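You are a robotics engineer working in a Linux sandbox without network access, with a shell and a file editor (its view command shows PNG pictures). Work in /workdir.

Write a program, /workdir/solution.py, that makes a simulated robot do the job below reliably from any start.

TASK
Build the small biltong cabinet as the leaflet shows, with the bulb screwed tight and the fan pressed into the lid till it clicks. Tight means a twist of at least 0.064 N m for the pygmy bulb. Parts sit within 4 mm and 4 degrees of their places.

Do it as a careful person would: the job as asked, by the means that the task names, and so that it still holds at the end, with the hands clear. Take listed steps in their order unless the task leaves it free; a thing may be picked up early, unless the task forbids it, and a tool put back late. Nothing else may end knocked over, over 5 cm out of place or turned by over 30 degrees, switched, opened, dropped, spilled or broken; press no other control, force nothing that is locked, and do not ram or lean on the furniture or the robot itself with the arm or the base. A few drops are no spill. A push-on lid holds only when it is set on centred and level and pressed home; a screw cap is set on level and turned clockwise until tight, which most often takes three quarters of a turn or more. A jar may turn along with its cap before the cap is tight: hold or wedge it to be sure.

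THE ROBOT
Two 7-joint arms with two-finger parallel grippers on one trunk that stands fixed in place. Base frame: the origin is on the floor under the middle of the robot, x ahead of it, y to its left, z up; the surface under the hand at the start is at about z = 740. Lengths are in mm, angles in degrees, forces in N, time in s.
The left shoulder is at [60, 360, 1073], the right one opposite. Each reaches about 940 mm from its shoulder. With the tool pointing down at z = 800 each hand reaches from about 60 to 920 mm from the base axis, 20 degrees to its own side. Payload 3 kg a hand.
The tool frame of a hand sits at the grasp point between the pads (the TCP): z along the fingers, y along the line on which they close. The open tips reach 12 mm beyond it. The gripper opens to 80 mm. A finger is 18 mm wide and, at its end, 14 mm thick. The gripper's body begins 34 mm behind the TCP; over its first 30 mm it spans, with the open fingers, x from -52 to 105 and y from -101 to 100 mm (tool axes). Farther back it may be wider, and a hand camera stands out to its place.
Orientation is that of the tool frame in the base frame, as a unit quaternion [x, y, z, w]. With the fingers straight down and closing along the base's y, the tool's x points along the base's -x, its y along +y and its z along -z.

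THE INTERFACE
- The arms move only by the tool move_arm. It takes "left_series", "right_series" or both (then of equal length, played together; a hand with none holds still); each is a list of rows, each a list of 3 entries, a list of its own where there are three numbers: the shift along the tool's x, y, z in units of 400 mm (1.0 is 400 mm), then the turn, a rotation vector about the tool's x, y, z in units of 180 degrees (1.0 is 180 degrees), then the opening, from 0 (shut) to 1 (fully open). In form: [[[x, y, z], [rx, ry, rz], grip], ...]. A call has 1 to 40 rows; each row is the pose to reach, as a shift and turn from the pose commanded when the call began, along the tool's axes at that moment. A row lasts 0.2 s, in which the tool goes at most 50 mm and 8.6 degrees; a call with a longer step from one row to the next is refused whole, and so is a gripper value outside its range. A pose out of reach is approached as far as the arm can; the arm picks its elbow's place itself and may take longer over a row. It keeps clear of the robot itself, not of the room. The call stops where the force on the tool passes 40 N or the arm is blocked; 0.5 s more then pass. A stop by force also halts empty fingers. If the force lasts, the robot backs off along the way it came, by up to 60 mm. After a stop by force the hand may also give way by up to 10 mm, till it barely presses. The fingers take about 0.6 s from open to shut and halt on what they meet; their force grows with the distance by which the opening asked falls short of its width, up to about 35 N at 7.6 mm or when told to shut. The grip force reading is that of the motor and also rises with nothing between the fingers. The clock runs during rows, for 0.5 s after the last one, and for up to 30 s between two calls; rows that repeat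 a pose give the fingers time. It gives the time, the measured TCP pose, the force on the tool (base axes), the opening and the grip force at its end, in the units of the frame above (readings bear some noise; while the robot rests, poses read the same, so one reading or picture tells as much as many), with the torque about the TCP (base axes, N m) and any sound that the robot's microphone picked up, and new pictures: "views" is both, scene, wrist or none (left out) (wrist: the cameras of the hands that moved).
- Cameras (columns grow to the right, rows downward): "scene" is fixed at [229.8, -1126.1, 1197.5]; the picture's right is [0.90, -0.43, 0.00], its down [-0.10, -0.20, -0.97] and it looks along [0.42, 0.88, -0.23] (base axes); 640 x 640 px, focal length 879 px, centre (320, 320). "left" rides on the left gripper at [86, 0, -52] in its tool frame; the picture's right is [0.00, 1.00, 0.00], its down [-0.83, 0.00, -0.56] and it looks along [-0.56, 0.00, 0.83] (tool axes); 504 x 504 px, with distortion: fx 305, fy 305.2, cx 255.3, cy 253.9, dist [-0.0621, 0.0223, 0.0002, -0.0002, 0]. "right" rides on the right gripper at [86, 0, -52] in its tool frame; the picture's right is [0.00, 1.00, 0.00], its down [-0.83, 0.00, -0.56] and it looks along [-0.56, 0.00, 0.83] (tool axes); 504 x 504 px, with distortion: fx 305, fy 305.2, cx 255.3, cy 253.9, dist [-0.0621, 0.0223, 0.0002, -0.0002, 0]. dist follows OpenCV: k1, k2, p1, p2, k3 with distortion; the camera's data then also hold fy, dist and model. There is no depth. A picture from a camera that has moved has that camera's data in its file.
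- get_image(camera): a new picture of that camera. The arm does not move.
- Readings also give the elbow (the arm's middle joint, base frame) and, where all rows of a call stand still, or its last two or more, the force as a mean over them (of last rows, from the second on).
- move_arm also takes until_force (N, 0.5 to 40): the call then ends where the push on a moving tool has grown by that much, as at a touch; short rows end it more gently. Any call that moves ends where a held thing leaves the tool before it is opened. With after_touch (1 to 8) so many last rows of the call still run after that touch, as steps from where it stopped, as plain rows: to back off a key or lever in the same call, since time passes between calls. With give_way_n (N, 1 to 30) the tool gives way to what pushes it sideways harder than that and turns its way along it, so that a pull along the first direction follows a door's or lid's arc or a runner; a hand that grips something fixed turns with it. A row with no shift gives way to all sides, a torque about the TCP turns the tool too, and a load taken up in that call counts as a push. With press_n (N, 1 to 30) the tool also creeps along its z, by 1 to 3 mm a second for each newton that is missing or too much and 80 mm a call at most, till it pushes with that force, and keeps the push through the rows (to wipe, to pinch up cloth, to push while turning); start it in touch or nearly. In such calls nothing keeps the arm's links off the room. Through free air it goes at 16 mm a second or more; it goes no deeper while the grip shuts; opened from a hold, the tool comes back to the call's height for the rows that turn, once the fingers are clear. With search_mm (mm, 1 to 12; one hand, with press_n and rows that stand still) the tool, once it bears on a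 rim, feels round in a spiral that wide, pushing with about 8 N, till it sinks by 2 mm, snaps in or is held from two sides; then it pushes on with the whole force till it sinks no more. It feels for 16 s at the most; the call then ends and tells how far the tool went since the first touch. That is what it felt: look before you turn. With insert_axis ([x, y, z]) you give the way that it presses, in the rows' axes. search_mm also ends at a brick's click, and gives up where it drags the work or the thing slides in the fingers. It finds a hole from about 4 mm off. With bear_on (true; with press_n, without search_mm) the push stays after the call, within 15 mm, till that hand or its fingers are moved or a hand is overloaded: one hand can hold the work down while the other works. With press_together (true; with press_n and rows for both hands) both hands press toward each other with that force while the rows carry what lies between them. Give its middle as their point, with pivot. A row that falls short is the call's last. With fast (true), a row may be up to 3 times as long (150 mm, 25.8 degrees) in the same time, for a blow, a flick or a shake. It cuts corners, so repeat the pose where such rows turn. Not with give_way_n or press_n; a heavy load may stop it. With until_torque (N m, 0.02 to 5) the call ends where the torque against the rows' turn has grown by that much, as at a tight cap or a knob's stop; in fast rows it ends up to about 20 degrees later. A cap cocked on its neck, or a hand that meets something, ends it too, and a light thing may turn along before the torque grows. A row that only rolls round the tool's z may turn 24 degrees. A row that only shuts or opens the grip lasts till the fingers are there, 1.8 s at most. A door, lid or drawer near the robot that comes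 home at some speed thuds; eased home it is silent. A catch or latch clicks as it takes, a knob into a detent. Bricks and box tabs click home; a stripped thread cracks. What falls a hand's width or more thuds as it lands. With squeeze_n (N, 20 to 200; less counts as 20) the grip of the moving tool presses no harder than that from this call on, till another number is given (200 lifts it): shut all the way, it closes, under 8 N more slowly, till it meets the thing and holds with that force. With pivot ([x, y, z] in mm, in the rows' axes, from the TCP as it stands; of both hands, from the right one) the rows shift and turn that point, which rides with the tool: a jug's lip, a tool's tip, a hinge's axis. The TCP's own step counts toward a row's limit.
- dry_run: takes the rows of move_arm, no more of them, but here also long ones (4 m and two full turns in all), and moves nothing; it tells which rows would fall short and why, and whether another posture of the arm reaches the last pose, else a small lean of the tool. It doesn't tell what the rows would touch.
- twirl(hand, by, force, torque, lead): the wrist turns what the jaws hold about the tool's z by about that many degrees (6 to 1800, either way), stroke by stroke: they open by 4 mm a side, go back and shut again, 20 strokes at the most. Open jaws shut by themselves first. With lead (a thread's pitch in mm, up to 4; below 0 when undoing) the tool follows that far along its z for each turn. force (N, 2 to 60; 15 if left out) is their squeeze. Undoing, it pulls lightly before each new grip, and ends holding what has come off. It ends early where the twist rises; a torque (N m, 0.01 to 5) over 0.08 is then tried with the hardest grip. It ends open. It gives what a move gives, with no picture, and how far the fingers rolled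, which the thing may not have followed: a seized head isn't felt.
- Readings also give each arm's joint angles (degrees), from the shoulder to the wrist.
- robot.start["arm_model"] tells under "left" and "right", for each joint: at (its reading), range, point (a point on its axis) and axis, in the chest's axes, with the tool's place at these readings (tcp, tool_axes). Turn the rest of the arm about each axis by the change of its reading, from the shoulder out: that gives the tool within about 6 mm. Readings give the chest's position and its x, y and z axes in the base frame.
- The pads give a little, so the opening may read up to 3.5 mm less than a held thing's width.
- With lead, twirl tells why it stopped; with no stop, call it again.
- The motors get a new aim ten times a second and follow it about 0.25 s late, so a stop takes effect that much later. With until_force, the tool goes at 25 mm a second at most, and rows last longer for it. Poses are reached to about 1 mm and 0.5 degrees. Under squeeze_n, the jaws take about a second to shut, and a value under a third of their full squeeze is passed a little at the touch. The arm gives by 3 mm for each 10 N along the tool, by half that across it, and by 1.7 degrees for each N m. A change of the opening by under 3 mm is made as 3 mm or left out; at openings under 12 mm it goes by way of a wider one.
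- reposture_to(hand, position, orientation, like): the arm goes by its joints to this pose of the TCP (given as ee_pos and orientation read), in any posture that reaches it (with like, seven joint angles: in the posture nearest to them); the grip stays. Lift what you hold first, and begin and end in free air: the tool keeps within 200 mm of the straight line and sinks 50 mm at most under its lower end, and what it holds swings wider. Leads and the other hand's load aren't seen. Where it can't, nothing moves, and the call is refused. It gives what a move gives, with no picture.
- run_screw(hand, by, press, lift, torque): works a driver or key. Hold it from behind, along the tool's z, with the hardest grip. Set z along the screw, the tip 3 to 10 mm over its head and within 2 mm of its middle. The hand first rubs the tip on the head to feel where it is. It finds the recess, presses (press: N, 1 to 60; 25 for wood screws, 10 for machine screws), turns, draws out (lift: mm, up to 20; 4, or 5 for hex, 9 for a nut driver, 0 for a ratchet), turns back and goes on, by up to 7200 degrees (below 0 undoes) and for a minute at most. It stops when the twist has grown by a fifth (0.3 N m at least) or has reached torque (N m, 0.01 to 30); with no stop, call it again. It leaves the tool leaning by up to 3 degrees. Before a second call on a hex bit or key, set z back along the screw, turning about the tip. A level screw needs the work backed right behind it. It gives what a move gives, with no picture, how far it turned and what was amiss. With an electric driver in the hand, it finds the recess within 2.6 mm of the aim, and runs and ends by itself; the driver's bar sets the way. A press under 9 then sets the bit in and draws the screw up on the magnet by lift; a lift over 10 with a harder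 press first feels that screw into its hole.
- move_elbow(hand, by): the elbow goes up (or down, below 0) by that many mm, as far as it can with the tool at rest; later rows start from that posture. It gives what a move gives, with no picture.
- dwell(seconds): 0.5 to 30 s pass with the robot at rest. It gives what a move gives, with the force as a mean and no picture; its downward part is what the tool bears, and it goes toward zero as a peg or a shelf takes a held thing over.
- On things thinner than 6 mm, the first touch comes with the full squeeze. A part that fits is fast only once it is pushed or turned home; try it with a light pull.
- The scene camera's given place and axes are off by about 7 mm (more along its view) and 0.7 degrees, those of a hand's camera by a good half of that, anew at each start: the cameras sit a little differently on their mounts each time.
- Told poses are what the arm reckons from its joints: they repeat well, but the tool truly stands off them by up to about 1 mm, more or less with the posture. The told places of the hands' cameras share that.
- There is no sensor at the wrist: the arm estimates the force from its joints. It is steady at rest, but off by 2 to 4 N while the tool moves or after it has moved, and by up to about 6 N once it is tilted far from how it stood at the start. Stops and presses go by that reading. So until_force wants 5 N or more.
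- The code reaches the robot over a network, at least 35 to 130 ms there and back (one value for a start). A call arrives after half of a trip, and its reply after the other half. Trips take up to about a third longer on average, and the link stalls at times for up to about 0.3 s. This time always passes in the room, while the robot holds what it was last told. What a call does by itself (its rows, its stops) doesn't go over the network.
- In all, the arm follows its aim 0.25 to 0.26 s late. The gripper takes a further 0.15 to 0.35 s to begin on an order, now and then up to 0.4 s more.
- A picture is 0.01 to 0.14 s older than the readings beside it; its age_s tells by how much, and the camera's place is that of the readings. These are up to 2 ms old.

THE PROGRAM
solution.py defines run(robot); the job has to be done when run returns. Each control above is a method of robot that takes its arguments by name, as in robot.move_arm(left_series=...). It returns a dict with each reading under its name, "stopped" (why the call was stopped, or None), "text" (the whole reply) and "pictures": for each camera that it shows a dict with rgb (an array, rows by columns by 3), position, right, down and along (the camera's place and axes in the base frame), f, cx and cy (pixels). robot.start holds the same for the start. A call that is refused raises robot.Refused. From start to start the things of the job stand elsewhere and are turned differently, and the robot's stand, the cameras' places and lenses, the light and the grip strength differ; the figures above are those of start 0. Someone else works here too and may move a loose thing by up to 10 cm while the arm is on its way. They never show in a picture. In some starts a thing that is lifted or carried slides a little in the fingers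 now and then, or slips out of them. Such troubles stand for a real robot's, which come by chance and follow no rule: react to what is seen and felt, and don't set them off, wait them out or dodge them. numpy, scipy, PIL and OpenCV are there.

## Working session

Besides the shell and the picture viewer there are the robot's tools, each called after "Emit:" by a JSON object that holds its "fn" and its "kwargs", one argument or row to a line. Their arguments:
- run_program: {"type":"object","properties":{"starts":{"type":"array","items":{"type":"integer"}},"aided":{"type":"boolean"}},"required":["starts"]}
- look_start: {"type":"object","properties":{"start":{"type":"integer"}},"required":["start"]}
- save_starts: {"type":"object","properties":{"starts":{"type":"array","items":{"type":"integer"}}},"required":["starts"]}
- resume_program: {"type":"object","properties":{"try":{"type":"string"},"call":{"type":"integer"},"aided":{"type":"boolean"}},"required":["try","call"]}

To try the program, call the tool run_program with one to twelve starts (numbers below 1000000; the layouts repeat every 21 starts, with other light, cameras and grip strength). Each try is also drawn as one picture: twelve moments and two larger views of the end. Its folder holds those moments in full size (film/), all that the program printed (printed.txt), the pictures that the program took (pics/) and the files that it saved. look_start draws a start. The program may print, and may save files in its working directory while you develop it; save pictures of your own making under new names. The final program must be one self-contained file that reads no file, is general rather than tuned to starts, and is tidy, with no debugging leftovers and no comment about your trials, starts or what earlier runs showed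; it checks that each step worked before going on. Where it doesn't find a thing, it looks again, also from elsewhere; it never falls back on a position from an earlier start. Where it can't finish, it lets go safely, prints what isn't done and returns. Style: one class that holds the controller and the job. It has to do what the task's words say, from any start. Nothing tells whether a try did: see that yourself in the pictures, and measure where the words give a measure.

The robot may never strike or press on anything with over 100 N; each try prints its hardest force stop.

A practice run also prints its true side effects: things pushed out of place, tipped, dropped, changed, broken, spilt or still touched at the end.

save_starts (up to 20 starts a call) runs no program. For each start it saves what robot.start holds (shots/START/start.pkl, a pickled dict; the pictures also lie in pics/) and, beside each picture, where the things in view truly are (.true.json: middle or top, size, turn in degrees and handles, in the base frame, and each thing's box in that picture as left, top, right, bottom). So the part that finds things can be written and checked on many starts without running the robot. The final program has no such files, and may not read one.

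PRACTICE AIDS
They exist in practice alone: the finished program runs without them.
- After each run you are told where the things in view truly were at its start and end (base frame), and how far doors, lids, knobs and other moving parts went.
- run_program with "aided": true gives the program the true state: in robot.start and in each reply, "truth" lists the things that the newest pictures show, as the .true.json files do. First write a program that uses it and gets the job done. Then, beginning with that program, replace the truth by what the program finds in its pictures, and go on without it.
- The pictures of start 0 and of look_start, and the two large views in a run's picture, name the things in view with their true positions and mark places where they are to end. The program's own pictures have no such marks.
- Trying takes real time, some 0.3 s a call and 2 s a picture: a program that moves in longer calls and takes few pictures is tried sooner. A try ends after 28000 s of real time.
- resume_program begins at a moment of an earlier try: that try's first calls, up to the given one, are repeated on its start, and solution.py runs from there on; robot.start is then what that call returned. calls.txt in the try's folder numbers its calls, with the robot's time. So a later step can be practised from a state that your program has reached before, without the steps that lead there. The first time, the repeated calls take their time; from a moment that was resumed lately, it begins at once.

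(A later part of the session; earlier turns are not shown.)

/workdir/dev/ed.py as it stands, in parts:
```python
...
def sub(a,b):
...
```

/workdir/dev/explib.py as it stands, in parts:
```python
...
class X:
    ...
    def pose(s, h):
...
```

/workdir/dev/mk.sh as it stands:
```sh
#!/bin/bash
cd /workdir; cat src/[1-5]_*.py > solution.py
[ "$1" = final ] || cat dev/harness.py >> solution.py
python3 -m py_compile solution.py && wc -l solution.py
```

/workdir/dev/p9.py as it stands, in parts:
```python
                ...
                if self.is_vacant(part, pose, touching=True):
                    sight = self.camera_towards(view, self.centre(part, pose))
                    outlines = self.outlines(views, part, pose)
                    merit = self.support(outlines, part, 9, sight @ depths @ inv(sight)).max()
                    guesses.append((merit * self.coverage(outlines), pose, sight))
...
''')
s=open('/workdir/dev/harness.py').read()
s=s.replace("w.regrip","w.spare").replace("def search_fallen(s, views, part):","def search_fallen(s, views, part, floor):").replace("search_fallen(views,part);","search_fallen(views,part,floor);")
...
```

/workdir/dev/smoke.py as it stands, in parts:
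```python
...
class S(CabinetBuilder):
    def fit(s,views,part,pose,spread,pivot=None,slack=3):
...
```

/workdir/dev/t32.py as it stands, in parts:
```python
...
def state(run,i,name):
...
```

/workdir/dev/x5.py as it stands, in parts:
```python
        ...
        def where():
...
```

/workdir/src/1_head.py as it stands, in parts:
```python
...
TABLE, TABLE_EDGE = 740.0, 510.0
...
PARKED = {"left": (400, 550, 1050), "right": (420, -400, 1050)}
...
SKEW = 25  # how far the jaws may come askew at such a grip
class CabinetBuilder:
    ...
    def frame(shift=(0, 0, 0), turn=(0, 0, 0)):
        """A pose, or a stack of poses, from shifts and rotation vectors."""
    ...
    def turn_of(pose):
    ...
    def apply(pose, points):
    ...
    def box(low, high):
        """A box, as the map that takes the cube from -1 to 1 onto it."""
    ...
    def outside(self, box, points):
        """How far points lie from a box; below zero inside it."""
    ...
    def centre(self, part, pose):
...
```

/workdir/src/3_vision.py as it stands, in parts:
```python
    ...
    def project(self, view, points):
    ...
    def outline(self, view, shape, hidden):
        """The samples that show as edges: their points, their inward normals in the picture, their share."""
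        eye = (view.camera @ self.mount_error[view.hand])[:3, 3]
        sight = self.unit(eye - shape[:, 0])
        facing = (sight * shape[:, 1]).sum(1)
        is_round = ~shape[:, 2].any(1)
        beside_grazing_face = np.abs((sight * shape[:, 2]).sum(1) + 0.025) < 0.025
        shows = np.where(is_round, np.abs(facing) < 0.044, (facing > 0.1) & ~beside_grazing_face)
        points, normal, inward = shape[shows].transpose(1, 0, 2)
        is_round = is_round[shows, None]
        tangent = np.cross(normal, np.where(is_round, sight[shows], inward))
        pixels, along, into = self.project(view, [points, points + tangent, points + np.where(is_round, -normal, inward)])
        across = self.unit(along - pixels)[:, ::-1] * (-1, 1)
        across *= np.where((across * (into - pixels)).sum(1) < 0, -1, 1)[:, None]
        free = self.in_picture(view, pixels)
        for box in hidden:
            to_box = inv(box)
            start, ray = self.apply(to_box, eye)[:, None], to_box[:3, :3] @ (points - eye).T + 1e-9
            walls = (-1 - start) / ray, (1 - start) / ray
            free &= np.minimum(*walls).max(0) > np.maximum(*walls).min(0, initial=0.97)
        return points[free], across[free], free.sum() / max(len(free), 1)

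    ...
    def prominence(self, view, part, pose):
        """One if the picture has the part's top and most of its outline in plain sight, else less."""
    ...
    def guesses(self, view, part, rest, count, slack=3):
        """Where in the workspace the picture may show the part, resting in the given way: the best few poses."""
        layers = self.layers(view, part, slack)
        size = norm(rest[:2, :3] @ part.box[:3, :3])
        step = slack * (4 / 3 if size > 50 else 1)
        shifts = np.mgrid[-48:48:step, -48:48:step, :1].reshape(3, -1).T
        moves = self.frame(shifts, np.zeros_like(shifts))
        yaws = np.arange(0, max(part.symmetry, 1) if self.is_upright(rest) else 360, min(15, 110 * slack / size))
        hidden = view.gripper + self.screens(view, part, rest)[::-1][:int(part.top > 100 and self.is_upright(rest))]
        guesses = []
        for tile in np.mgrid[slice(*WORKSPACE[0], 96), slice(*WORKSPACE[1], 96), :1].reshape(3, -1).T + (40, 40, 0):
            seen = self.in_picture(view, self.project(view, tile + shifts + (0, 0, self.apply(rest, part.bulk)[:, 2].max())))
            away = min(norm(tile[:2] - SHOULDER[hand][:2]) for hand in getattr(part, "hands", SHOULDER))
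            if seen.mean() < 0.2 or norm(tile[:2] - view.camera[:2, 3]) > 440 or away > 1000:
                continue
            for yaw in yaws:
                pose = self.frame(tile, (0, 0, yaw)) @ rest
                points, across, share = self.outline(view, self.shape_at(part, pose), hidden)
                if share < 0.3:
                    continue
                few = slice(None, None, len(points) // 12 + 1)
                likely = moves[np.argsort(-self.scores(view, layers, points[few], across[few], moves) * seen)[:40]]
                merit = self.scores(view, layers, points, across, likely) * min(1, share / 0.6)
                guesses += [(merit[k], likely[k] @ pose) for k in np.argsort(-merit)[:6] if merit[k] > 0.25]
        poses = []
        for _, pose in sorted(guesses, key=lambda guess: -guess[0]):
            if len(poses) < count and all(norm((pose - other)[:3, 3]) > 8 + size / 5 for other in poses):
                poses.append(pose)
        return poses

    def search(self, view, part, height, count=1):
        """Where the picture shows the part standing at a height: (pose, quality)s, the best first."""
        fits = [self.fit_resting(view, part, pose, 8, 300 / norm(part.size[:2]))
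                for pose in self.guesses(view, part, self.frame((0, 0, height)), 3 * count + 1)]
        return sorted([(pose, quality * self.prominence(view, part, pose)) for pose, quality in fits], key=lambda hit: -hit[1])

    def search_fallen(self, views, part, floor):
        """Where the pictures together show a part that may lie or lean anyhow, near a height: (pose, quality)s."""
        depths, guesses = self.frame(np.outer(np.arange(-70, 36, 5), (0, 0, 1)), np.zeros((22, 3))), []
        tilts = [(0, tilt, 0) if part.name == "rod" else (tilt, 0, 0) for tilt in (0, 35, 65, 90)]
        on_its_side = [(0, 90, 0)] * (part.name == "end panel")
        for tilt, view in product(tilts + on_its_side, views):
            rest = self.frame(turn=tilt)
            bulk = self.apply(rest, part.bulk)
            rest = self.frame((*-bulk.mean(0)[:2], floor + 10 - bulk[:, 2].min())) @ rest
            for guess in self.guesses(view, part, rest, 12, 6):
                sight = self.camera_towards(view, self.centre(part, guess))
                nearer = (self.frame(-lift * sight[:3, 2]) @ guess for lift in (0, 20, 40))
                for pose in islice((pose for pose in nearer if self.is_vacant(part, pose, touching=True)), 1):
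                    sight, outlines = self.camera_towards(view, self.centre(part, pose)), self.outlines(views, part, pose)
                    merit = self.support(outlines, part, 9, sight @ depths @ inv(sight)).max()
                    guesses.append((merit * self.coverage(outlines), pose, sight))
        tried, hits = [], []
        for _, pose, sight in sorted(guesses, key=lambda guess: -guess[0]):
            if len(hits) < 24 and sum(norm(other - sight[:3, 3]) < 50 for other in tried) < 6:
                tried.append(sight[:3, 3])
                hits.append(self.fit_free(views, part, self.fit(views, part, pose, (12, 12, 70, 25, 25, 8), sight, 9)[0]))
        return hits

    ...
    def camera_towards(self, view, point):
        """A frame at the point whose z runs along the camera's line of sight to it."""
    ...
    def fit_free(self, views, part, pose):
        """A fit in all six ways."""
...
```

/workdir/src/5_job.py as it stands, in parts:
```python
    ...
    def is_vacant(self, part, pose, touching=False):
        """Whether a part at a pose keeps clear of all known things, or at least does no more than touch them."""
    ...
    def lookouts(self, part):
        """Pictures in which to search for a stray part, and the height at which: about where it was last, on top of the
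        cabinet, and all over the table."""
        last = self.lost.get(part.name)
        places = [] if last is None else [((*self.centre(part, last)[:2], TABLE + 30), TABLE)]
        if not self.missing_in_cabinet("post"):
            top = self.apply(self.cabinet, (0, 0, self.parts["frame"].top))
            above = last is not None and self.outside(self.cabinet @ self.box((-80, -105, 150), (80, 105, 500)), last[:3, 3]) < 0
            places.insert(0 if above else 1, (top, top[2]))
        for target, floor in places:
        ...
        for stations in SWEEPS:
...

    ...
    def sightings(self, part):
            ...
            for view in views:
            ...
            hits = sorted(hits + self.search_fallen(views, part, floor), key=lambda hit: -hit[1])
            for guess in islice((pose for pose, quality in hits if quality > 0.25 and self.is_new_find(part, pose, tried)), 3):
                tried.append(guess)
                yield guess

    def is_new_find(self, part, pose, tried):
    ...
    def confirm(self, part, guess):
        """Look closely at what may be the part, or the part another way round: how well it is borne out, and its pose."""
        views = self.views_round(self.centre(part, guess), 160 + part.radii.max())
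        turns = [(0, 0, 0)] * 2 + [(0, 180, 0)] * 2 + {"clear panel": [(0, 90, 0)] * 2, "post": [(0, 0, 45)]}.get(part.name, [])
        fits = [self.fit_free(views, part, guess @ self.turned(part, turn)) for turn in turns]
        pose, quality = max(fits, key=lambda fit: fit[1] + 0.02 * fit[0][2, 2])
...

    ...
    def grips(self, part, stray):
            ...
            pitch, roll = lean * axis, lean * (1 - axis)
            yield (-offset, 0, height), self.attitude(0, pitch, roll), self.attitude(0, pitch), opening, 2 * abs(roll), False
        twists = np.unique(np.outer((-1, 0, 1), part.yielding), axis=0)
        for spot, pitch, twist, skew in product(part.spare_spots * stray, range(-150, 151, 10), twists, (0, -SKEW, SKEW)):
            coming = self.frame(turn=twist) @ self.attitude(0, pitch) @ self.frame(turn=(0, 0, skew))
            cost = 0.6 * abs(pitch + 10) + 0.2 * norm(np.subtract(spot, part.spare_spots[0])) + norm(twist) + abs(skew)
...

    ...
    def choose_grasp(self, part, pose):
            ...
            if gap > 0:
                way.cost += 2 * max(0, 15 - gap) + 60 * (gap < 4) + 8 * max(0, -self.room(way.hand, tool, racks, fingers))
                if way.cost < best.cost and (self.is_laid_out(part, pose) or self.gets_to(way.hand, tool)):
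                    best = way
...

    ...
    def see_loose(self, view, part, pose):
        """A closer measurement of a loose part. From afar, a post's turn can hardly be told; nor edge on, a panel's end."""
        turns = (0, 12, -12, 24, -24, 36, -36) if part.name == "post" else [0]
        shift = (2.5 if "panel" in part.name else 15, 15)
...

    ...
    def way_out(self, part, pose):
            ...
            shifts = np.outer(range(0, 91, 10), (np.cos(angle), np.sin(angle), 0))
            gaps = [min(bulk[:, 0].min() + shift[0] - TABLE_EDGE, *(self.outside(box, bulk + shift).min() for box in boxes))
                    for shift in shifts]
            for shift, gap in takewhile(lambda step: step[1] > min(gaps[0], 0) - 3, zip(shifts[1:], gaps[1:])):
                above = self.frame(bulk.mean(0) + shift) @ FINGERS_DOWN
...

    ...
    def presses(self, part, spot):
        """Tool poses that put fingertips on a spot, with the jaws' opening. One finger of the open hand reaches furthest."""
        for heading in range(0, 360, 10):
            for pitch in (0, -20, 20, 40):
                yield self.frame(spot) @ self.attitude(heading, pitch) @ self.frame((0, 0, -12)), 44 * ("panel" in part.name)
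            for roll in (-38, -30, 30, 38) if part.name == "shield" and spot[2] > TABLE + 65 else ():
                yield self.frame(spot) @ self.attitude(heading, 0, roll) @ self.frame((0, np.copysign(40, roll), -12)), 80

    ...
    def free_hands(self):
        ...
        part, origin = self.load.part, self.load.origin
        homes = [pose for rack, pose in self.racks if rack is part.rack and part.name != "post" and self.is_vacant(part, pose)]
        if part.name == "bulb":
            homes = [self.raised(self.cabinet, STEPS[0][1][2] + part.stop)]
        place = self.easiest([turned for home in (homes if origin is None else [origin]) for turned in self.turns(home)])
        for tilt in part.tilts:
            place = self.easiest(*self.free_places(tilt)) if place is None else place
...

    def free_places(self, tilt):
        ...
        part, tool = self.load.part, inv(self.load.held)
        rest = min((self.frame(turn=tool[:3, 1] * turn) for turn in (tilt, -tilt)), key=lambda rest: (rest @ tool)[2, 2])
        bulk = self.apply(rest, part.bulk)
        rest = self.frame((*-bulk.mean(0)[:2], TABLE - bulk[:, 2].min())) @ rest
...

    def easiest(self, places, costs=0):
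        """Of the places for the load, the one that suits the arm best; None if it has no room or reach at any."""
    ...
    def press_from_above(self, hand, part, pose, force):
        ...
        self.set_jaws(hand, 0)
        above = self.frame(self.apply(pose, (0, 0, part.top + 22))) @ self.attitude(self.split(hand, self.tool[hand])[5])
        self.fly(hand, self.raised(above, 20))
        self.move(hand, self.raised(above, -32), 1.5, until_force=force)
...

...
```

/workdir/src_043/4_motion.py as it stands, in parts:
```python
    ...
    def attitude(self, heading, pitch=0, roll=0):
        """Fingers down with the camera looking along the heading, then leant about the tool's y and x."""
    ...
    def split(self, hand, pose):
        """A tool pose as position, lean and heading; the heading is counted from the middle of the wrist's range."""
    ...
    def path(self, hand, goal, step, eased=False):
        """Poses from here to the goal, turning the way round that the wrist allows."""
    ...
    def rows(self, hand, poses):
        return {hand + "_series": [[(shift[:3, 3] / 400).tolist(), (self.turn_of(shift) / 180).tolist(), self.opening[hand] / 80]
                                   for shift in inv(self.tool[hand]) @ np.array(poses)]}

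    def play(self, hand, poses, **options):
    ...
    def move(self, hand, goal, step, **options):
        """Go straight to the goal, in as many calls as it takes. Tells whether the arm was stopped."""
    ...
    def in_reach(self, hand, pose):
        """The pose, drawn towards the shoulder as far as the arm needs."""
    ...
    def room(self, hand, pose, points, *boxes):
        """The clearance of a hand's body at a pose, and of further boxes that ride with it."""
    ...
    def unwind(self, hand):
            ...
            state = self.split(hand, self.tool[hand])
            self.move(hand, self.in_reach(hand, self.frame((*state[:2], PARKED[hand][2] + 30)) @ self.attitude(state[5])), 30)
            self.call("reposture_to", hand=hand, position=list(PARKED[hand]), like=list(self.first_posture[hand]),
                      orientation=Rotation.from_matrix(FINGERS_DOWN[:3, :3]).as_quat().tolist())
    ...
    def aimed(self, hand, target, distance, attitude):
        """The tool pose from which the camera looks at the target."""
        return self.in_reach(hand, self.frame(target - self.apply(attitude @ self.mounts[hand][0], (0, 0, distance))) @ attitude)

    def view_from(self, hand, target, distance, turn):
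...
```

```bash
cd /workdir; cat > /tmp/e.py <<'E'
import sys; sys.path.insert(0,'/workdir/dev')
from ed import *
sub('''        pixels, along, into = self.project(view, [points, points + tangent, points + np.where(is_round, -normal, inward)])
''','''        inward = np.where(is_round, -normal, inward)
        pixels, along, into = self.project(view, [points, points + tangent, points + inward])
''')
sub('''        guesses = []
        for tile in''','''        guesses, top = [], self.apply(rest, part.bulk)[:, 2].max()
        for tile in''')
sub('tile + shifts + (0, 0, self.apply(rest, part.bulk)[:, 2].max())))','tile + shifts + (0, 0, top)))')
sub('''        return sorted([(pose, quality * self.prominence(view, part, pose)) for pose, quality in fits], key=lambda hit: -hit[1])
''','''        hits = [(pose, quality * self.prominence(view, part, pose)) for pose, quality in fits]
        return sorted(hits, key=lambda hit: -hit[1])
''')
sub('''                    sight, outlines = self.camera_towards(view, self.centre(part, pose)), self.outlines(views, part, pose)
''','''                    sight = self.camera_towards(view, self.centre(part, pose))
                    outlines = self.outlines(views, part, pose)
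''')
sub('''                hits.append(self.fit_free(views, part, self.fit(views, part, pose, (12, 12, 70, 25, 25, 8), sight, 9)[0]))
''','''                rough, _ = self.fit(views, part, pose, (12, 12, 70, 25, 25, 8), sight, 9)
                hits.append(self.fit_free(views, part, rough))
''')
sub('''        return {hand + "_series": [[(shift[:3, 3] / 400).tolist(), (self.turn_of(shift) / 180).tolist(), self.opening[hand] / 80]
                                   for shift in inv(self.tool[hand]) @ np.array(poses)]}
''','''        shifts, grip = inv(self.tool[hand]) @ np.array(poses), self.opening[hand] / 80
        return {hand + "_series": [[(shift[:3, 3] / 400).tolist(), (self.turn_of(shift) / 180).tolist(), grip]
                                   for shift in shifts]}
''')
sub('''            self.move(hand, self.in_reach(hand, self.frame((*state[:2], PARKED[hand][2] + 30)) @ self.attitude(state[5])), 30)
''','''            aloft = self.frame((*state[:2], PARKED[hand][2] + 30)) @ self.attitude(state[5])
            self.move(hand, self.in_reach(hand, aloft), 30)
''')
sub('''        return self.in_reach(hand, self.frame(target - self.apply(attitude @ self.mounts[hand][0], (0, 0, distance))) @ attitude)
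''','''        ahead = self.apply(attitude @ self.mounts[hand][0], (0, 0, distance))
        return self.in_reach(hand, self.frame(target - ahead) @ attitude)
''')
sub('''            above = last is not None and self.outside(self.cabinet @ self.box((-80, -105, 150), (80, 105, 500)), last[:3, 3]) < 0
''','''            overhead = self.cabinet @ self.box((-80, -105, 150), (80, 105, 500))
            above = last is not None and self.outside(overhead, last[:3, 3]) < 0
''')
sub('''            for guess in islice((pose for pose, quality in hits if quality > 0.25 and self.is_new_find(part, pose, tried)), 3):
''','''            finds = (pose for pose, quality in hits if quality > 0.25 and self.is_new_find(part, pose, tried))
            for guess in islice(finds, 3):
''')
sub('''        """Look closely at what may be the part, or the part another way round: how well it is borne out, and its pose."""
''','''        """Look closely at what may be the part, this or another way round: how well it is borne out, and its pose."""
''')
sub('''        turns = [(0, 0, 0)] * 2 + [(0, 180, 0)] * 2 + {"clear panel": [(0, 90, 0)] * 2, "post": [(0, 0, 45)]}.get(part.name, [])
''','''        lookalikes = {"clear panel": [(0, 90, 0)] * 2, "post": [(0, 0, 45)]}.get(part.name, [])
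        turns = [(0, 0, 0), (0, 180, 0)] * 2 + lookalikes
''')
sub('''            yield (-offset, 0, height), self.attitude(0, pitch, roll), self.attitude(0, pitch), opening, 2 * abs(roll), False
''','''            coming = self.attitude(0, pitch, roll)
            yield (-offset, 0, height), coming, self.attitude(0, pitch), opening, 2 * abs(roll), False
''')
sub('''        for spot, pitch, twist, skew in product(part.spare_spots * stray, range(-150, 151, 10), twists, (0, -SKEW, SKEW)):
''','''        spots = part.spare_spots if stray else []
        for spot, pitch, twist, skew in product(spots, range(-150, 151, 10), twists, (0, -SKEW, SKEW)):
''')
sub('''                way.cost += 2 * max(0, 15 - gap) + 60 * (gap < 4) + 8 * max(0, -self.room(way.hand, tool, racks, fingers))
''','''                in_rack = max(0, -self.room(way.hand, tool, racks, fingers))
                way.cost += 2 * max(0, 15 - gap) + 60 * (gap < 4) + 8 * in_rack
''')
sub('''        """A closer measurement of a loose part. From afar, a post's turn can hardly be told; nor edge on, a panel's end."""
''','''        """Measure a loose part closely. From afar, a post's turn can hardly be told; nor edge on, a panel's end."""
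''')
sub('''            gaps = [min(bulk[:, 0].min() + shift[0] - TABLE_EDGE, *(self.outside(box, bulk + shift).min() for box in boxes))
                    for shift in shifts]
''','''            gaps = [min(moved[:, 0].min() - TABLE_EDGE, *(self.outside(box, moved).min() for box in boxes))
                    for moved in bulk + shifts[:, None]]
''')
sub('''        """Tool poses that put fingertips on a spot, with the jaws' opening. One finger of the open hand reaches furthest."""
''','''        """Tool poses and openings that put fingertips on a spot. One finger of the open hand reaches furthest."""
        over, opening = self.frame(spot), 44 * ("panel" in part.name)
''')
sub('''yield self.frame(spot) @ self.attitude(heading, pitch) @ self.frame((0, 0, -12)), 44 * ("panel" in part.name)''','''yield over @ self.attitude(heading, pitch) @ self.frame((0, 0, -12)), opening''')
sub('''yield self.frame(spot) @ self.attitude(heading, 0, roll)''','''yield over @ self.attitude(heading, 0, roll)''')
sub('''        homes = [pose for rack, pose in self.racks if rack is part.rack and part.name != "post" and self.is_vacant(part, pose)]
''','''        homes = [pose for rack, pose in self.racks
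                 if rack is part.rack and part.name != "post" and self.is_vacant(part, pose)]
''')
sub('''        place = self.easiest([turned for home in (homes if origin is None else [origin]) for turned in self.turns(home)])
''','''        homes = homes if origin is None else [origin]
        place = self.easiest([turned for home in homes for turned in self.turns(home)])
''')
sub('''        rest = min((self.frame(turn=tool[:3, 1] * turn) for turn in (tilt, -tilt)), key=lambda rest: (rest @ tool)[2, 2])
''','''        rests = [self.frame(turn=tool[:3, 1] * turn) for turn in (tilt, -tilt)]
        rest = min(rests, key=lambda rest: (rest @ tool)[2, 2])
''')
sub('''        above = self.frame(self.apply(pose, (0, 0, part.top + 22))) @ self.attitude(self.split(hand, self.tool[hand])[5])
''','''        heading = self.split(hand, self.tool[hand])[5]
        above = self.frame(self.apply(pose, (0, 0, part.top + 22))) @ self.attitude(heading)
''')
E
python3 /tmp/e.py; dev/mk.sh; awk 'length>120{print FILENAME": "FNR": "length}' src/*.py; cd dev; python3 smoke.py q 0 7 | tail -5 | cut -c1-200
```

```text
1827 solution.py
The cabinet is built.
0 395 3323 84 over 2 roll 138 8s base:l-9/0/c0 fan:r29/0/c0 shield:r205/42/c27 rod:r90/0/c76 rod:r90/0/c73 lid:r195/21/c11 fan:r20/0/c0
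    between_supports end panel 15 [ 598.   140.  1050.5    0.     0.    90. ]
The cabinet is built.
7 397 3325 84 over 2 roll 135 8s fan:r62/9/c9 base:l-17/0/c0 shield:r202/33/c18 rod:r90/0/c76 rod:r90/0/c73 lid:r190/18/c11 fan:r20/0/c0
```

Emit:
{"fn": "run_program", "kwargs": {
  "starts": [105,106,107,108,109,110,111,112,113,114,115,116]
}}

```text
start 105: the program ran to its end; ended at 1510 s after 706 calls; force stops 0; side effects: none; picture: runs/049_start105/film.png
truly, at the start (base frame, mm): cabinet base middle [822.0, 193.0, 768.0], turned -79.0 degrees; grooved post middle [738.0, 417.0, 843.0], turned -90.0 degrees; grooved post middle [738.0, 353.0, 843.0], turned -90.0 degrees; grooved post middle [802.0, 417.0, 843.0], turned -90.0 degrees; grooved post middle [802.0, 353.0, 843.0], turned -90.0 degrees; clear wide panel middle [810.0, 555.0, 832.0], turned -90.0 degrees; notched end panel middle [690.0, 555.0, 832.0], turned -90.0 degrees; clear wide panel middle [870.0, 555.0, 832.0], turned -90.0 degrees; notched end panel middle [750.0, 555.0, 832.0], turned -90.0 degrees; hanging rod middle [660.0, -150.0, 764.0], turned -90.0 degrees; hanging rod middle [694.0, -150.0, 764.0], turned -90.0 degrees; hanging rod middle [730.0, -150.0, 764.0], turned -90.0 degrees; slotted drip shield middle [867.0, 5.0, 778.0], turned -105.0 degrees; cabinet lid middle [883.0, -187.0, 756.0], turned -95.0 degrees; pygmy bulb middle [670.0, 15.0, 771.0], turned -90.0 degrees; blue fan middle [746.0, -2.0, 756.0], turned -81.0 degrees
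truly, at the end (base frame, mm): cabinet base middle [599.0, 160.0, 768.0], turned -91.0 degrees; grooved post middle [658.0, 75.0, 847.0], turned -91.0 degrees; grooved post middle [538.0, 76.0, 847.0], turned -91.0 degrees; grooved post middle [660.0, 245.0, 847.0], turned -91.0 degrees; grooved post middle [540.0, 246.0, 847.0], turned -91.0 degrees; clear wide panel middle [539.0, 161.0, 859.0], turned 89.0 degrees; notched end panel middle [598.0, 76.0, 859.0], turned 179.0 degrees; clear wide panel middle [659.0, 160.0, 859.0], turned 89.0 degrees; notched end panel middle [599.0, 245.0, 859.0], turned 179.0 degrees; hanging rod middle [629.0, 159.0, 928.0], turned -90.0 degrees; hanging rod middle [598.0, 159.0, 928.0], turned -90.0 degrees; hanging rod middle [567.0, 160.0, 928.0], turned -91.0 degrees; slotted drip shield middle [599.0, 160.0, 813.0], turned -115.0 degrees; cabinet lid middle [598.0, 162.0, 953.0], turned -91.0 degrees; blue fan middle [598.0, 162.0, 970.0], turned -76.0 degrees
The cabinet is built.

start 106: the program ran to its end; ended at 1121 s after 503 calls; force stops 0; side effects: none; picture: runs/049_start106/film.png
truly, at the start (base frame, mm): cabinet base middle [742.0, 207.0, 768.0], turned -97.0 degrees; grooved post middle [738.0, 417.0, 843.0], turned -90.0 degrees; grooved post middle [738.0, 353.0, 843.0], turned -90.0 degrees; grooved post middle [802.0, 417.0, 843.0], turned -90.0 degrees; grooved post middle [802.0, 353.0, 843.0], turned -90.0 degrees; clear wide panel middle [810.0, 555.0, 832.0], turned -90.0 degrees; notched end panel middle [690.0, 555.0, 832.0], turned -90.0 degrees; clear wide panel middle [870.0, 555.0, 832.0], turned -90.0 degrees; notched end panel middle [750.0, 555.0, 832.0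], turned -90.0 degrees; hanging rod middle [660.0, -150.0, 764.0], turned -90.0 degrees; hanging rod middle [694.0, -150.0, 764.0], turned -90.0 degrees; hanging rod middle [730.0, -150.0, 764.0], turned -90.0 degrees; slotted drip shield middle [891.0, 120.0, 778.0], turned -118.0 degrees; cabinet lid middle [848.0, -145.0, 756.0], turned -94.0 degrees; pygmy bulb middle [670.0, 15.0, 771.0], turned -90.0 degrees; blue fan middle [746.0, 22.0, 756.0], turned -65.0 degrees
truly, at the end (base frame, mm): cabinet base middle [598.0, 162.0, 768.0], turned -90.0 degrees; grooved post middle [658.0, 77.0, 848.0], turned -90.0 degrees; grooved post middle [538.0, 77.0, 847.0], turned -89.0 degrees; grooved post middle [658.0, 248.0, 848.0], turned -90.0 degrees; grooved post middle [538.0, 247.0, 848.0], turned -90.0 degrees; clear wide panel middle [538.0, 163.0, 859.0], turned 90.0 degrees; notched end panel middle [599.0, 77.0, 859.0], turned -180.0 degrees; clear wide panel middle [658.0, 164.0, 859.0], turned 90.0 degrees; notched end panel middle [598.0, 248.0, 859.0], turned -180.0 degrees; hanging rod middle [630.0, 162.0, 928.0], turned -90.0 degrees; hanging rod middle [598.0, 162.0, 928.0], turned -90.0 degrees; hanging rod middle [567.0, 163.0, 928.0], turned -90.0 degrees; slotted drip shield middle [599.0, 163.0, 813.0], turned -78.0 degrees; cabinet lid middle [597.0, 161.0, 953.0], turned -90.0 degrees; blue fan middle [597.0, 161.0, 970.0], turned -55.0 degrees; clear lamp glass middle [650.0, 810.0, 785.0], turned -90.0 degrees
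The cabinet is built.

start 107: the program ran to its end; ended at 1216 s after 589 calls; force stops 0; side effects: none; picture: runs/049_start107/film.png
truly, at the start (base frame, mm): cabinet base middle [754.0, 204.0, 768.0], turned -95.0 degrees; grooved post middle [738.0, 417.0, 843.0], turned -90.0 degrees; grooved post middle [738.0, 353.0, 843.0], turned -90.0 degrees; grooved post middle [802.0, 417.0, 843.0], turned -90.0 degrees; grooved post middle [802.0, 353.0, 843.0], turned -90.0 degrees; clear wide panel middle [810.0, 555.0, 832.0], turned -90.0 degrees; notched end panel middle [690.0, 555.0, 832.0], turned -90.0 degrees; clear wide panel middle [870.0, 555.0, 832.0], turned -90.0 degrees; notched end panel middle [750.0, 555.0, 832.0], turned -90.0 degrees; hanging rod middle [660.0, -150.0, 764.0], turned -90.0 degrees; hanging rod middle [694.0, -150.0, 764.0], turned -90.0 degrees; hanging rod middle [730.0, -150.0, 764.0], turned -90.0 degrees; slotted drip shield middle [854.0, 9.0, 778.0], turned -85.0 degrees; cabinet lid middle [857.0, -169.0, 756.0], turned -88.0 degrees; pygmy bulb middle [670.0, 15.0, 771.0], turned -90.0 degrees; blue fan middle [772.0, 42.0, 756.0], turned -82.0 degrees
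truly, at the end (base frame, mm): cabinet base middle [597.0, 160.0, 768.0], turned -89.0 degrees; grooved post middle [659.0, 76.0, 847.0], turned -89.0 degrees; grooved post middle [538.0, 74.0, 847.0], turned -89.0 degrees; grooved post middle [656.0, 246.0, 847.0], turned -89.0 degrees; grooved post middle [536.0, 244.0, 847.0], turned -89.0 degrees; clear wide panel middle [537.0, 160.0, 859.0], turned 91.0 degrees; notched end panel middle [598.0, 75.0, 859.0], turned -179.0 degrees; clear wide panel middle [658.0, 161.0, 859.0], turned 91.0 degrees; notched end panel middle [595.0, 245.0, 859.0], turned -179.0 degrees; hanging rod middle [627.0, 162.0, 928.0], turned -89.0 degrees; hanging rod middle [596.0, 161.0, 928.0], turned -89.0 degrees; hanging rod middle [566.0, 161.0, 928.0], turned -89.0 degrees; slotted drip shield middle [598.0, 160.0, 813.0], turned -104.0 degrees; cabinet lid middle [596.0, 161.0, 953.0], turned -89.0 degrees; clear lamp glass middle [650.0, 810.0, 785.0], turned -90.0 degrees
The cabinet is built.

start 108: the program ran to its end; ended at 1106 s after 518 calls; force stops 0; side effects: none; picture: runs/049_start108/film.png
truly, at the start (base frame, mm): cabinet base middle [787.0, 185.0, 768.0], turned -101.0 degrees; grooved post middle [738.0, 417.0, 843.0], turned -90.0 degrees; grooved post middle [738.0, 353.0, 843.0], turned -90.0 degrees; grooved post middle [802.0, 417.0, 843.0], turned -90.0 degrees; grooved post middle [802.0, 353.0, 843.0], turned -90.0 degrees; clear wide panel middle [810.0, 555.0, 832.0], turned -90.0 degrees; notched end panel middle [690.0, 555.0, 832.0], turned -90.0 degrees; clear wide panel middle [870.0, 555.0, 832.0], turned -90.0 degrees; notched end panel middle [750.0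, 555.0, 832.0], turned -90.0 degrees; hanging rod middle [660.0, -150.0, 764.0], turned -90.0 degrees; hanging rod middle [694.0, -150.0, 764.0], turned -90.0 degrees; hanging rod middle [730.0, -150.0, 764.0], turned -90.0 degrees; slotted drip shield middle [837.0, 5.0, 778.0], turned -95.0 degrees; cabinet lid middle [854.0, -158.0, 756.0], turned -88.0 degrees; pygmy bulb middle [670.0, 15.0, 771.0], turned -90.0 degrees; blue fan middle [741.0, 17.0, 756.0], turned -95.0 degrees
truly, at the end (base frame, mm): cabinet base middle [599.0, 159.0, 768.0], turned -91.0 degrees; grooved post middle [657.0, 73.0, 847.0], turned -92.0 degrees; grooved post middle [537.0, 75.0, 847.0], turned -91.0 degrees; grooved post middle [661.0, 243.0, 847.0], turned -91.0 degrees; grooved post middle [541.0, 245.0, 847.0], turned -91.0 degrees; clear wide panel middle [539.0, 159.0, 859.0], turned 89.0 degrees; notched end panel middle [596.0, 74.0, 859.0], turned 179.0 degrees; clear wide panel middle [659.0, 158.0, 859.0], turned 89.0 degrees; notched end panel middle [600.0, 244.0, 859.0], turned 179.0 degrees; hanging rod middle [628.0, 158.0, 928.0], turned -91.0 degrees; hanging rod middle [598.0, 159.0, 928.0], turned -91.0 degrees; hanging rod middle [567.0, 161.0, 928.0], turned -92.0 degrees; slotted drip shield middle [599.0, 158.0, 813.0], turned -87.0 degrees; cabinet lid middle [598.0, 158.0, 953.0], turned -92.0 degrees; blue fan middle [598.0, 158.0, 970.0], turned -47.0 degrees; clear lamp glass middle [650.0, 810.0, 785.0], turned -90.0 degrees
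The cabinet is built.

start 109: the program ran to its end; ended at 1104 s after 517 calls; force stops 0; side effects: none; picture: runs/049_start109/film.png
truly, at the start (base frame, mm): cabinet base middle [764.0, 183.0, 768.0], turned -87.0 degrees; grooved post middle [738.0, 417.0, 843.0], turned -90.0 degrees; grooved post middle [738.0, 353.0, 843.0], turned -90.0 degrees; grooved post middle [802.0, 417.0, 843.0], turned -90.0 degrees; grooved post middle [802.0, 353.0, 843.0], turned -90.0 degrees; clear wide panel middle [810.0, 555.0, 832.0], turned -90.0 degrees; notched end panel middle [690.0, 555.0, 832.0], turned -90.0 degrees; clear wide panel middle [870.0, 555.0, 832.0], turned -90.0 degrees; notched end panel middle [750.0, 555.0, 832.0], turned -90.0 degrees; hanging rod middle [660.0, -150.0, 764.0], turned -90.0 degrees; hanging rod middle [694.0, -150.0, 764.0], turned -90.0 degrees; hanging rod middle [730.0, -150.0, 764.0], turned -90.0 degrees; slotted drip shield middle [885.0, 15.0, 778.0], turned -86.0 degrees; cabinet lid middle [856.0, -172.0, 756.0], turned -87.0 degrees; pygmy bulb middle [670.0, 15.0, 771.0], turned -90.0 degrees; blue fan middle [737.0, 28.0, 756.0], turned -88.0 degrees
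truly, at the end (base frame, mm): cabinet base middle [599.0, 160.0, 768.0], turned -92.0 degrees; grooved post middle [656.0, 73.0, 847.0], turned -93.0 degrees; grooved post middle [536.0, 78.0, 847.0], turned -92.0 degrees; grooved post middle [542.0, 248.0, 847.0], turned -92.0 degrees; grooved post middle [662.0, 243.0, 847.0], turned -91.0 degrees; clear wide panel middle [539.0, 163.0, 859.0], turned 88.0 degrees; notched end panel middle [595.0, 76.0, 859.0], turned 178.0 degrees; clear wide panel middle [659.0, 158.0, 859.0], turned 88.0 degrees; notched end panel middle [601.0, 246.0, 859.0], turned 178.0 degrees; hanging rod middle [630.0, 160.0, 928.0], turned -92.0 degrees; hanging rod middle [599.0, 161.0, 928.0], turned -92.0 degrees; hanging rod middle [567.0, 163.0, 928.0], turned -92.0 degrees; slotted drip shield middle [599.0, 160.0, 813.0], turned -29.0 degrees; cabinet lid middle [599.0, 161.0, 953.0], turned -92.0 degrees; blue fan middle [599.0, 161.0, 970.0], turned -70.0 degrees; clear lamp glass middle [650.0, 810.0, 785.0], turned -90.0 degrees
The cabinet is built.

start 110: the program ran to its end; ended at 1114 s after 514 calls; force stops 0; side effects: none; picture: runs/049_start110/film.png
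truly, at the start (base frame, mm): cabinet base middle [821.0, 187.0, 768.0], turned -102.0 degrees; grooved post middle [738.0, 417.0, 843.0], turned -90.0 degrees; grooved post middle [738.0, 353.0, 843.0], turned -90.0 degrees; grooved post middle [802.0, 417.0, 843.0], turned -90.0 degrees; grooved post middle [802.0, 353.0, 843.0], turned -90.0 degrees; clear wide panel middle [810.0, 555.0, 832.0], turned -90.0 degrees; notched end panel middle [690.0, 555.0, 832.0], turned -90.0 degrees; clear wide panel middle [870.0, 555.0, 832.0], turned -90.0 degrees; notched end panel middle [750.0, 555.0, 832.0], turned -90.0 degrees; hanging rod middle [660.0, -150.0, 764.0], turned -90.0 degrees; hanging rod middle [694.0, -150.0, 764.0], turned -90.0 degrees; hanging rod middle [730.0, -150.0, 764.0], turned -90.0 degrees; slotted drip shield middle [844.0, 19.0, 778.0], turned -84.0 degrees; cabinet lid middle [863.0, -152.0, 756.0], turned -77.0 degrees; pygmy bulb middle [670.0, 15.0, 771.0], turned -90.0 degrees; blue fan middle [747.0, 11.0, 756.0], turned -83.0 degrees
truly, at the end (base frame, mm): cabinet base middle [598.0, 159.0, 768.0], turned -91.0 degrees; grooved post middle [657.0, 73.0, 847.0], turned -91.0 degrees; grooved post middle [537.0, 75.0, 847.0], turned -90.0 degrees; grooved post middle [659.0, 243.0, 848.0], turned -91.0 degrees; grooved post middle [540.0, 245.0, 847.0], turned -92.0 degrees; clear wide panel middle [538.0, 161.0, 859.0], turned 89.0 degrees; notched end panel middle [596.0, 74.0, 859.0], turned 179.0 degrees; clear wide panel middle [658.0, 159.0, 859.0], turned 89.0 degrees; notched end panel middle [599.0, 244.0, 859.0], turned 179.0 degrees; hanging rod middle [628.0, 157.0, 928.0], turned -91.0 degrees; hanging rod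 middle [598.0, 158.0, 928.0], turned -91.0 degrees; hanging rod middle [566.0, 159.0, 928.0], turned -91.0 degrees; slotted drip shield middle [598.0, 159.0, 813.0], turned -75.0 degrees; cabinet lid middle [597.0, 158.0, 953.0], turned -91.0 degrees; blue fan middle [597.0, 158.0, 970.0], turned -54.0 degrees
The cabinet is built.

start 111: the program ran to its end; ended at 1185 s after 560 calls; force stops 0; side effects: none; picture: runs/049_start111/film.png
truly, at the start (base frame, mm): cabinet base middle [794.0, 180.0, 768.0], turned -97.0 degrees; grooved post middle [738.0, 417.0, 843.0], turned -90.0 degrees; grooved post middle [738.0, 353.0, 843.0], turned -90.0 degrees; grooved post middle [802.0, 417.0, 843.0], turned -90.0 degrees; grooved post middle [802.0, 353.0, 843.0], turned -90.0 degrees; clear wide panel middle [810.0, 555.0, 832.0], turned -90.0 degrees; notched end panel middle [690.0, 555.0, 832.0], turned -90.0 degrees; clear wide panel middle [870.0, 555.0, 832.0], turned -90.0 degrees; notched end panel middle [750.0, 555.0, 832.0], turned -90.0 degrees; hanging rod middle [660.0, -150.0, 764.0], turned -90.0 degrees; hanging rod middle [694.0, -150.0, 764.0], turned -90.0 degrees; hanging rod middle [730.0, -150.0, 764.0], turned -90.0 degrees; slotted drip shield middle [873.0, -29.0, 778.0], turned -75.0 degrees; cabinet lid middle [856.0, -198.0, 756.0], turned -92.0 degrees; pygmy bulb middle [670.0, 15.0, 771.0], turned -90.0 degrees; blue fan middle [789.0, -23.0, 756.0], turned -102.0 degrees
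truly, at the end (base frame, mm): cabinet base middle [598.0, 160.0, 768.0], turned -90.0 degrees; grooved post middle [658.0, 76.0, 847.0], turned -90.0 degrees; grooved post middle [539.0, 75.0, 847.0], turned -90.0 degrees; grooved post middle [538.0, 245.0, 847.0], turned -90.0 degrees; grooved post middle [657.0, 246.0, 847.0], turned -90.0 degrees; clear wide panel middle [538.0, 160.0, 859.0], turned 90.0 degrees; notched end panel middle [598.0, 75.0, 859.0], turned -180.0 degrees; clear wide panel middle [658.0, 162.0, 859.0], turned 90.0 degrees; notched end panel middle [597.0, 246.0, 859.0], turned -180.0 degrees; hanging rod middle [628.0, 160.0, 928.0], turned -89.0 degrees; hanging rod middle [598.0, 161.0, 928.0], turned -89.0 degrees; hanging rod middle [567.0, 161.0, 928.0], turned -90.0 degrees; slotted drip shield middle [597.0, 160.0, 813.0], turned -75.0 degrees; cabinet lid middle [598.0, 161.0, 953.0], turned -90.0 degrees; clear lamp glass middle [650.0, 810.0, 785.0], turned -90.0 degrees
The cabinet is built.

start 112: the program ran to its end; ended at 1076 s after 507 calls; force stops 0; side effects: none; picture: runs/049_start112/film.png
truly, at the start (base frame, mm): cabinet base middle [812.0, 190.0, 768.0], turned -77.0 degrees; grooved post middle [738.0, 417.0, 843.0], turned -90.0 degrees; grooved post middle [738.0, 353.0, 843.0], turned -90.0 degrees; grooved post middle [802.0, 417.0, 843.0], turned -90.0 degrees; grooved post middle [802.0, 353.0, 843.0], turned -90.0 degrees; clear wide panel middle [810.0, 555.0, 832.0], turned -90.0 degrees; notched end panel middle [690.0, 555.0, 832.0], turned -90.0 degrees; clear wide panel middle [870.0, 555.0, 832.0], turned -90.0 degrees; notched end panel middle [750.0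, 555.0, 832.0], turned -90.0 degrees; hanging rod middle [660.0, -150.0, 764.0], turned -90.0 degrees; hanging rod middle [694.0, -150.0, 764.0], turned -90.0 degrees; hanging rod middle [730.0, -150.0, 764.0], turned -90.0 degrees; slotted drip shield middle [860.0, -17.0, 778.0], turned -98.0 degrees; cabinet lid middle [876.0, -179.0, 756.0], turned -90.0 degrees; pygmy bulb middle [670.0, 15.0, 771.0], turned -90.0 degrees; blue fan middle [645.0, 109.0, 756.0], turned -68.0 degrees
truly, at the end (base frame, mm): cabinet base middle [599.0, 160.0, 768.0], turned -90.0 degrees; grooved post middle [658.0, 75.0, 847.0], turned -91.0 degrees; grooved post middle [538.0, 76.0, 848.0], turned -90.0 degrees; grooved post middle [659.0, 245.0, 847.0], turned -90.0 degrees; grooved post middle [539.0, 246.0, 848.0], turned -90.0 degrees; clear wide panel middle [538.0, 160.0, 859.0], turned 90.0 degrees; notched end panel middle [597.0, 75.0, 859.0], turned 180.0 degrees; clear wide panel middle [659.0, 159.0, 859.0], turned 90.0 degrees; notched end panel middle [598.0, 245.0, 859.0], turned 180.0 degrees; hanging rod middle [629.0, 158.0, 928.0], turned -90.0 degrees; hanging rod middle [598.0, 161.0, 928.0], turned -90.0 degrees; hanging rod middle [567.0, 159.0, 928.0], turned -91.0 degrees; slotted drip shield middle [598.0, 161.0, 813.0], turned -78.0 degrees; cabinet lid middle [598.0, 159.0, 953.0], turned -91.0 degrees; blue fan middle [598.0, 159.0, 970.0], turned -89.0 degrees; clear lamp glass middle [650.0, 810.0, 785.0], turned -90.0 degrees
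The cabinet is built.

start 113: the program ran to its end; ended at 1107 s after 506 calls; force stops 0; side effects: none; picture: runs/049_start113/film.png
truly, at the start (base frame, mm): cabinet base middle [768.0, 183.0, 768.0], turned -80.0 degrees; grooved post middle [738.0, 417.0, 843.0], turned -90.0 degrees; grooved post middle [738.0, 353.0, 843.0], turned -90.0 degrees; grooved post middle [802.0, 417.0, 843.0], turned -90.0 degrees; grooved post middle [802.0, 353.0, 843.0], turned -90.0 degrees; clear wide panel middle [810.0, 555.0, 832.0], turned -90.0 degrees; notched end panel middle [690.0, 555.0, 832.0], turned -90.0 degrees; clear wide panel middle [870.0, 555.0, 832.0], turned -90.0 degrees; notched end panel middle [750.0, 555.0, 832.0], turned -90.0 degrees; hanging rod middle [660.0, -150.0, 764.0], turned -90.0 degrees; hanging rod middle [694.0, -150.0, 764.0], turned -90.0 degrees; hanging rod middle [730.0, -150.0, 764.0], turned -90.0 degrees; slotted drip shield middle [868.0, 5.0, 778.0], turned -112.0 degrees; cabinet lid middle [860.0, -155.0, 756.0], turned -90.0 degrees; pygmy bulb middle [670.0, 15.0, 771.0], turned -90.0 degrees; blue fan middle [772.0, 9.0, 756.0], turned -83.0 degrees
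truly, at the end (base frame, mm): cabinet base middle [598.0, 160.0, 768.0], turned -90.0 degrees; grooved post middle [657.0, 75.0, 847.0], turned -90.0 degrees; grooved post middle [537.0, 75.0, 847.0], turned -90.0 degrees; grooved post middle [539.0, 245.0, 847.0], turned -90.0 degrees; grooved post middle [658.0, 245.0, 847.0], turned -90.0 degrees; clear wide panel middle [537.0, 161.0, 859.0], turned 89.0 degrees; notched end panel middle [596.0, 75.0, 859.0], turned 180.0 degrees; clear wide panel middle [658.0, 159.0, 859.0], turned 90.0 degrees; notched end panel middle [598.0, 245.0, 859.0], turned 180.0 degrees; hanging rod middle [628.0, 160.0, 928.0], turned -90.0 degrees; hanging rod middle [597.0, 160.0, 928.0], turned -90.0 degrees; hanging rod middle [566.0, 161.0, 928.0], turned -90.0 degrees; slotted drip shield middle [597.0, 160.0, 813.0], turned -122.0 degrees; cabinet lid middle [597.0, 161.0, 953.0], turned -91.0 degrees; blue fan middle [597.0, 161.0, 970.0], turned -64.0 degrees; clear lamp glass middle [650.0, 810.0, 785.0], turned -90.0 degrees
The cabinet is built.

start 114: the program ran to its end; ended at 1213 s after 547 calls; force stops 0; side effects: none; picture: runs/049_start114/film.png
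truly, at the start (base frame, mm): cabinet base middle [734.0, 173.0, 768.0], turned -93.0 degrees; grooved post middle [738.0, 417.0, 843.0], turned -90.0 degrees; grooved post middle [738.0, 353.0, 843.0], turned -90.0 degrees; grooved post middle [802.0, 417.0, 843.0], turned -90.0 degrees; grooved post middle [802.0, 353.0, 843.0], turned -90.0 degrees; clear wide panel middle [810.0, 555.0, 832.0], turned -90.0 degrees; notched end panel middle [690.0, 555.0, 832.0], turned -90.0 degrees; clear wide panel middle [870.0, 555.0, 832.0], turned -90.0 degrees; notched end panel middle [750.0, 555.0, 832.0], turned -90.0 degrees; hanging rod middle [660.0, -150.0, 764.0], turned -90.0 degrees; hanging rod middle [694.0, -150.0, 764.0], turned -90.0 degrees; hanging rod middle [730.0, -150.0, 764.0], turned -90.0 degrees; slotted drip shield middle [885.0, -17.0, 778.0], turned -73.0 degrees; cabinet lid middle [867.0, -204.0, 756.0], turned -89.0 degrees; pygmy bulb middle [670.0, 15.0, 771.0], turned -90.0 degrees; blue fan middle [790.0, 21.0, 756.0], turned -83.0 degrees
truly, at the end (base frame, mm): cabinet base middle [599.0, 160.0, 768.0], turned -91.0 degrees; grooved post middle [657.0, 73.0, 847.0], turned -91.0 degrees; grooved post middle [537.0, 75.0, 847.0], turned -91.0 degrees; grooved post middle [540.0, 246.0, 848.0], turned -91.0 degrees; grooved post middle [660.0, 244.0, 848.0], turned -91.0 degrees; clear wide panel middle [538.0, 160.0, 859.0], turned 89.0 degrees; notched end panel middle [596.0, 74.0, 859.0], turned 179.0 degrees; clear wide panel middle [659.0, 158.0, 859.0], turned 89.0 degrees; notched end panel middle [599.0, 245.0, 859.0], turned 179.0 degrees; hanging rod middle [629.0, 159.0, 928.0], turned -91.0 degrees; hanging rod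 middle [597.0, 159.0, 928.0], turned -91.0 degrees; hanging rod middle [566.0, 160.0, 928.0], turned -91.0 degrees; slotted drip shield middle [599.0, 160.0, 813.0], turned -84.0 degrees; cabinet lid middle [597.0, 159.0, 953.0], turned -91.0 degrees; blue fan middle [597.0, 159.0, 970.0], turned -73.0 degrees; clear lamp glass middle [650.0, 810.0, 785.0], turned -90.0 degrees
The cabinet is built.

start 115: the program ran to its end; ended at 1168 s after 536 calls; force stops 0; side effects: none; picture: runs/049_start115/film.png
truly, at the start (base frame, mm): cabinet base middle [807.0, 194.0, 768.0], turned -67.0 degrees; grooved post middle [738.0, 417.0, 843.0], turned -90.0 degrees; grooved post middle [738.0, 353.0, 843.0], turned -90.0 degrees; grooved post middle [802.0, 417.0, 843.0], turned -90.0 degrees; grooved post middle [802.0, 353.0, 843.0], turned -90.0 degrees; clear wide panel middle [810.0, 555.0, 832.0], turned -90.0 degrees; notched end panel middle [690.0, 555.0, 832.0], turned -90.0 degrees; clear wide panel middle [870.0, 555.0, 832.0], turned -90.0 degrees; notched end panel middle [750.0, 555.0, 832.0], turned -90.0 degrees; hanging rod middle [660.0, -150.0, 764.0], turned -90.0 degrees; hanging rod middle [694.0, -150.0, 764.0], turned -90.0 degrees; hanging rod middle [730.0, -150.0, 764.0], turned -90.0 degrees; slotted drip shield middle [882.0, 6.0, 778.0], turned -118.0 degrees; cabinet lid middle [852.0, -184.0, 756.0], turned -95.0 degrees; pygmy bulb middle [670.0, 15.0, 771.0], turned -90.0 degrees; blue fan middle [782.0, -12.0, 756.0], turned -105.0 degrees
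truly, at the end (base frame, mm): cabinet base middle [599.0, 160.0, 768.0], turned -90.0 degrees; grooved post middle [658.0, 75.0, 847.0], turned -91.0 degrees; grooved post middle [538.0, 76.0, 847.0], turned -90.0 degrees; grooved post middle [539.0, 246.0, 847.0], turned -90.0 degrees; grooved post middle [659.0, 245.0, 847.0], turned -90.0 degrees; clear wide panel middle [538.0, 160.0, 859.0], turned 90.0 degrees; notched end panel middle [597.0, 75.0, 859.0], turned 180.0 degrees; clear wide panel middle [659.0, 161.0, 859.0], turned 90.0 degrees; notched end panel middle [600.0, 245.0, 859.0], turned 180.0 degrees; hanging rod middle [629.0, 159.0, 928.0], turned -91.0 degrees; hanging rod middle [598.0, 160.0, 928.0], turned -91.0 degrees; hanging rod middle [567.0, 160.0, 928.0], turned -91.0 degrees; slotted drip shield middle [599.0, 161.0, 813.0], turned -129.0 degrees; cabinet lid middle [600.0, 161.0, 953.0], turned -91.0 degrees; blue fan middle [600.0, 161.0, 970.0], turned -83.0 degrees
The cabinet is built.

start 116: the program ran to its end; ended at 1442 s after 675 calls; force stops 0; side effects: none; picture: runs/049_start116/film.png
truly, at the start (base frame, mm): cabinet base middle [755.0, 180.0, 768.0], turned -83.0 degrees; grooved post middle [738.0, 417.0, 843.0], turned -90.0 degrees; grooved post middle [738.0, 353.0, 843.0], turned -90.0 degrees; grooved post middle [802.0, 417.0, 843.0], turned -90.0 degrees; grooved post middle [802.0, 353.0, 843.0], turned -90.0 degrees; clear wide panel middle [810.0, 555.0, 832.0], turned -90.0 degrees; notched end panel middle [690.0, 555.0, 832.0], turned -90.0 degrees; clear wide panel middle [870.0, 555.0, 832.0], turned -90.0 degrees; notched end panel middle [750.0, 555.0, 832.0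], turned -90.0 degrees; hanging rod middle [660.0, -150.0, 764.0], turned -90.0 degrees; hanging rod middle [694.0, -150.0, 764.0], turned -90.0 degrees; hanging rod middle [730.0, -150.0, 764.0], turned -90.0 degrees; slotted drip shield middle [855.0, 15.0, 778.0], turned -90.0 degrees; cabinet lid middle [874.0, -147.0, 756.0], turned -80.0 degrees; pygmy bulb middle [670.0, 15.0, 771.0], turned -90.0 degrees; blue fan middle [745.0, 20.0, 756.0], turned -85.0 degrees
truly, at the end (base frame, mm): cabinet base middle [599.0, 161.0, 768.0], turned -91.0 degrees; grooved post middle [657.0, 75.0, 848.0], turned -92.0 degrees; grooved post middle [537.0, 77.0, 848.0], turned -90.0 degrees; grooved post middle [540.0, 248.0, 848.0], turned -92.0 degrees; grooved post middle [661.0, 246.0, 848.0], turned -91.0 degrees; clear wide panel middle [538.0, 163.0, 859.0], turned 89.0 degrees; notched end panel middle [597.0, 76.0, 859.0], turned 179.0 degrees; clear wide panel middle [660.0, 162.0, 859.0], turned 89.0 degrees; notched end panel middle [600.0, 247.0, 859.0], turned -1.0 degrees; hanging rod middle [629.0, 160.0, 928.0], turned -91.0 degrees; hanging rod middle [598.0, 162.0, 928.0], turned -91.0 degrees; hanging rod middle [567.0, 161.0, 928.0], turned -92.0 degrees; slotted drip shield middle [598.0, 161.0, 813.0], turned -111.0 degrees; cabinet lid middle [598.0, 161.0, 953.0], turned -91.0 degrees; blue fan middle [598.0, 161.0, 970.0], turned -114.0 degrees; clear lamp glass middle [650.0, 810.0, 785.0], turned -90.0 degrees
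The cabinet is built.
```

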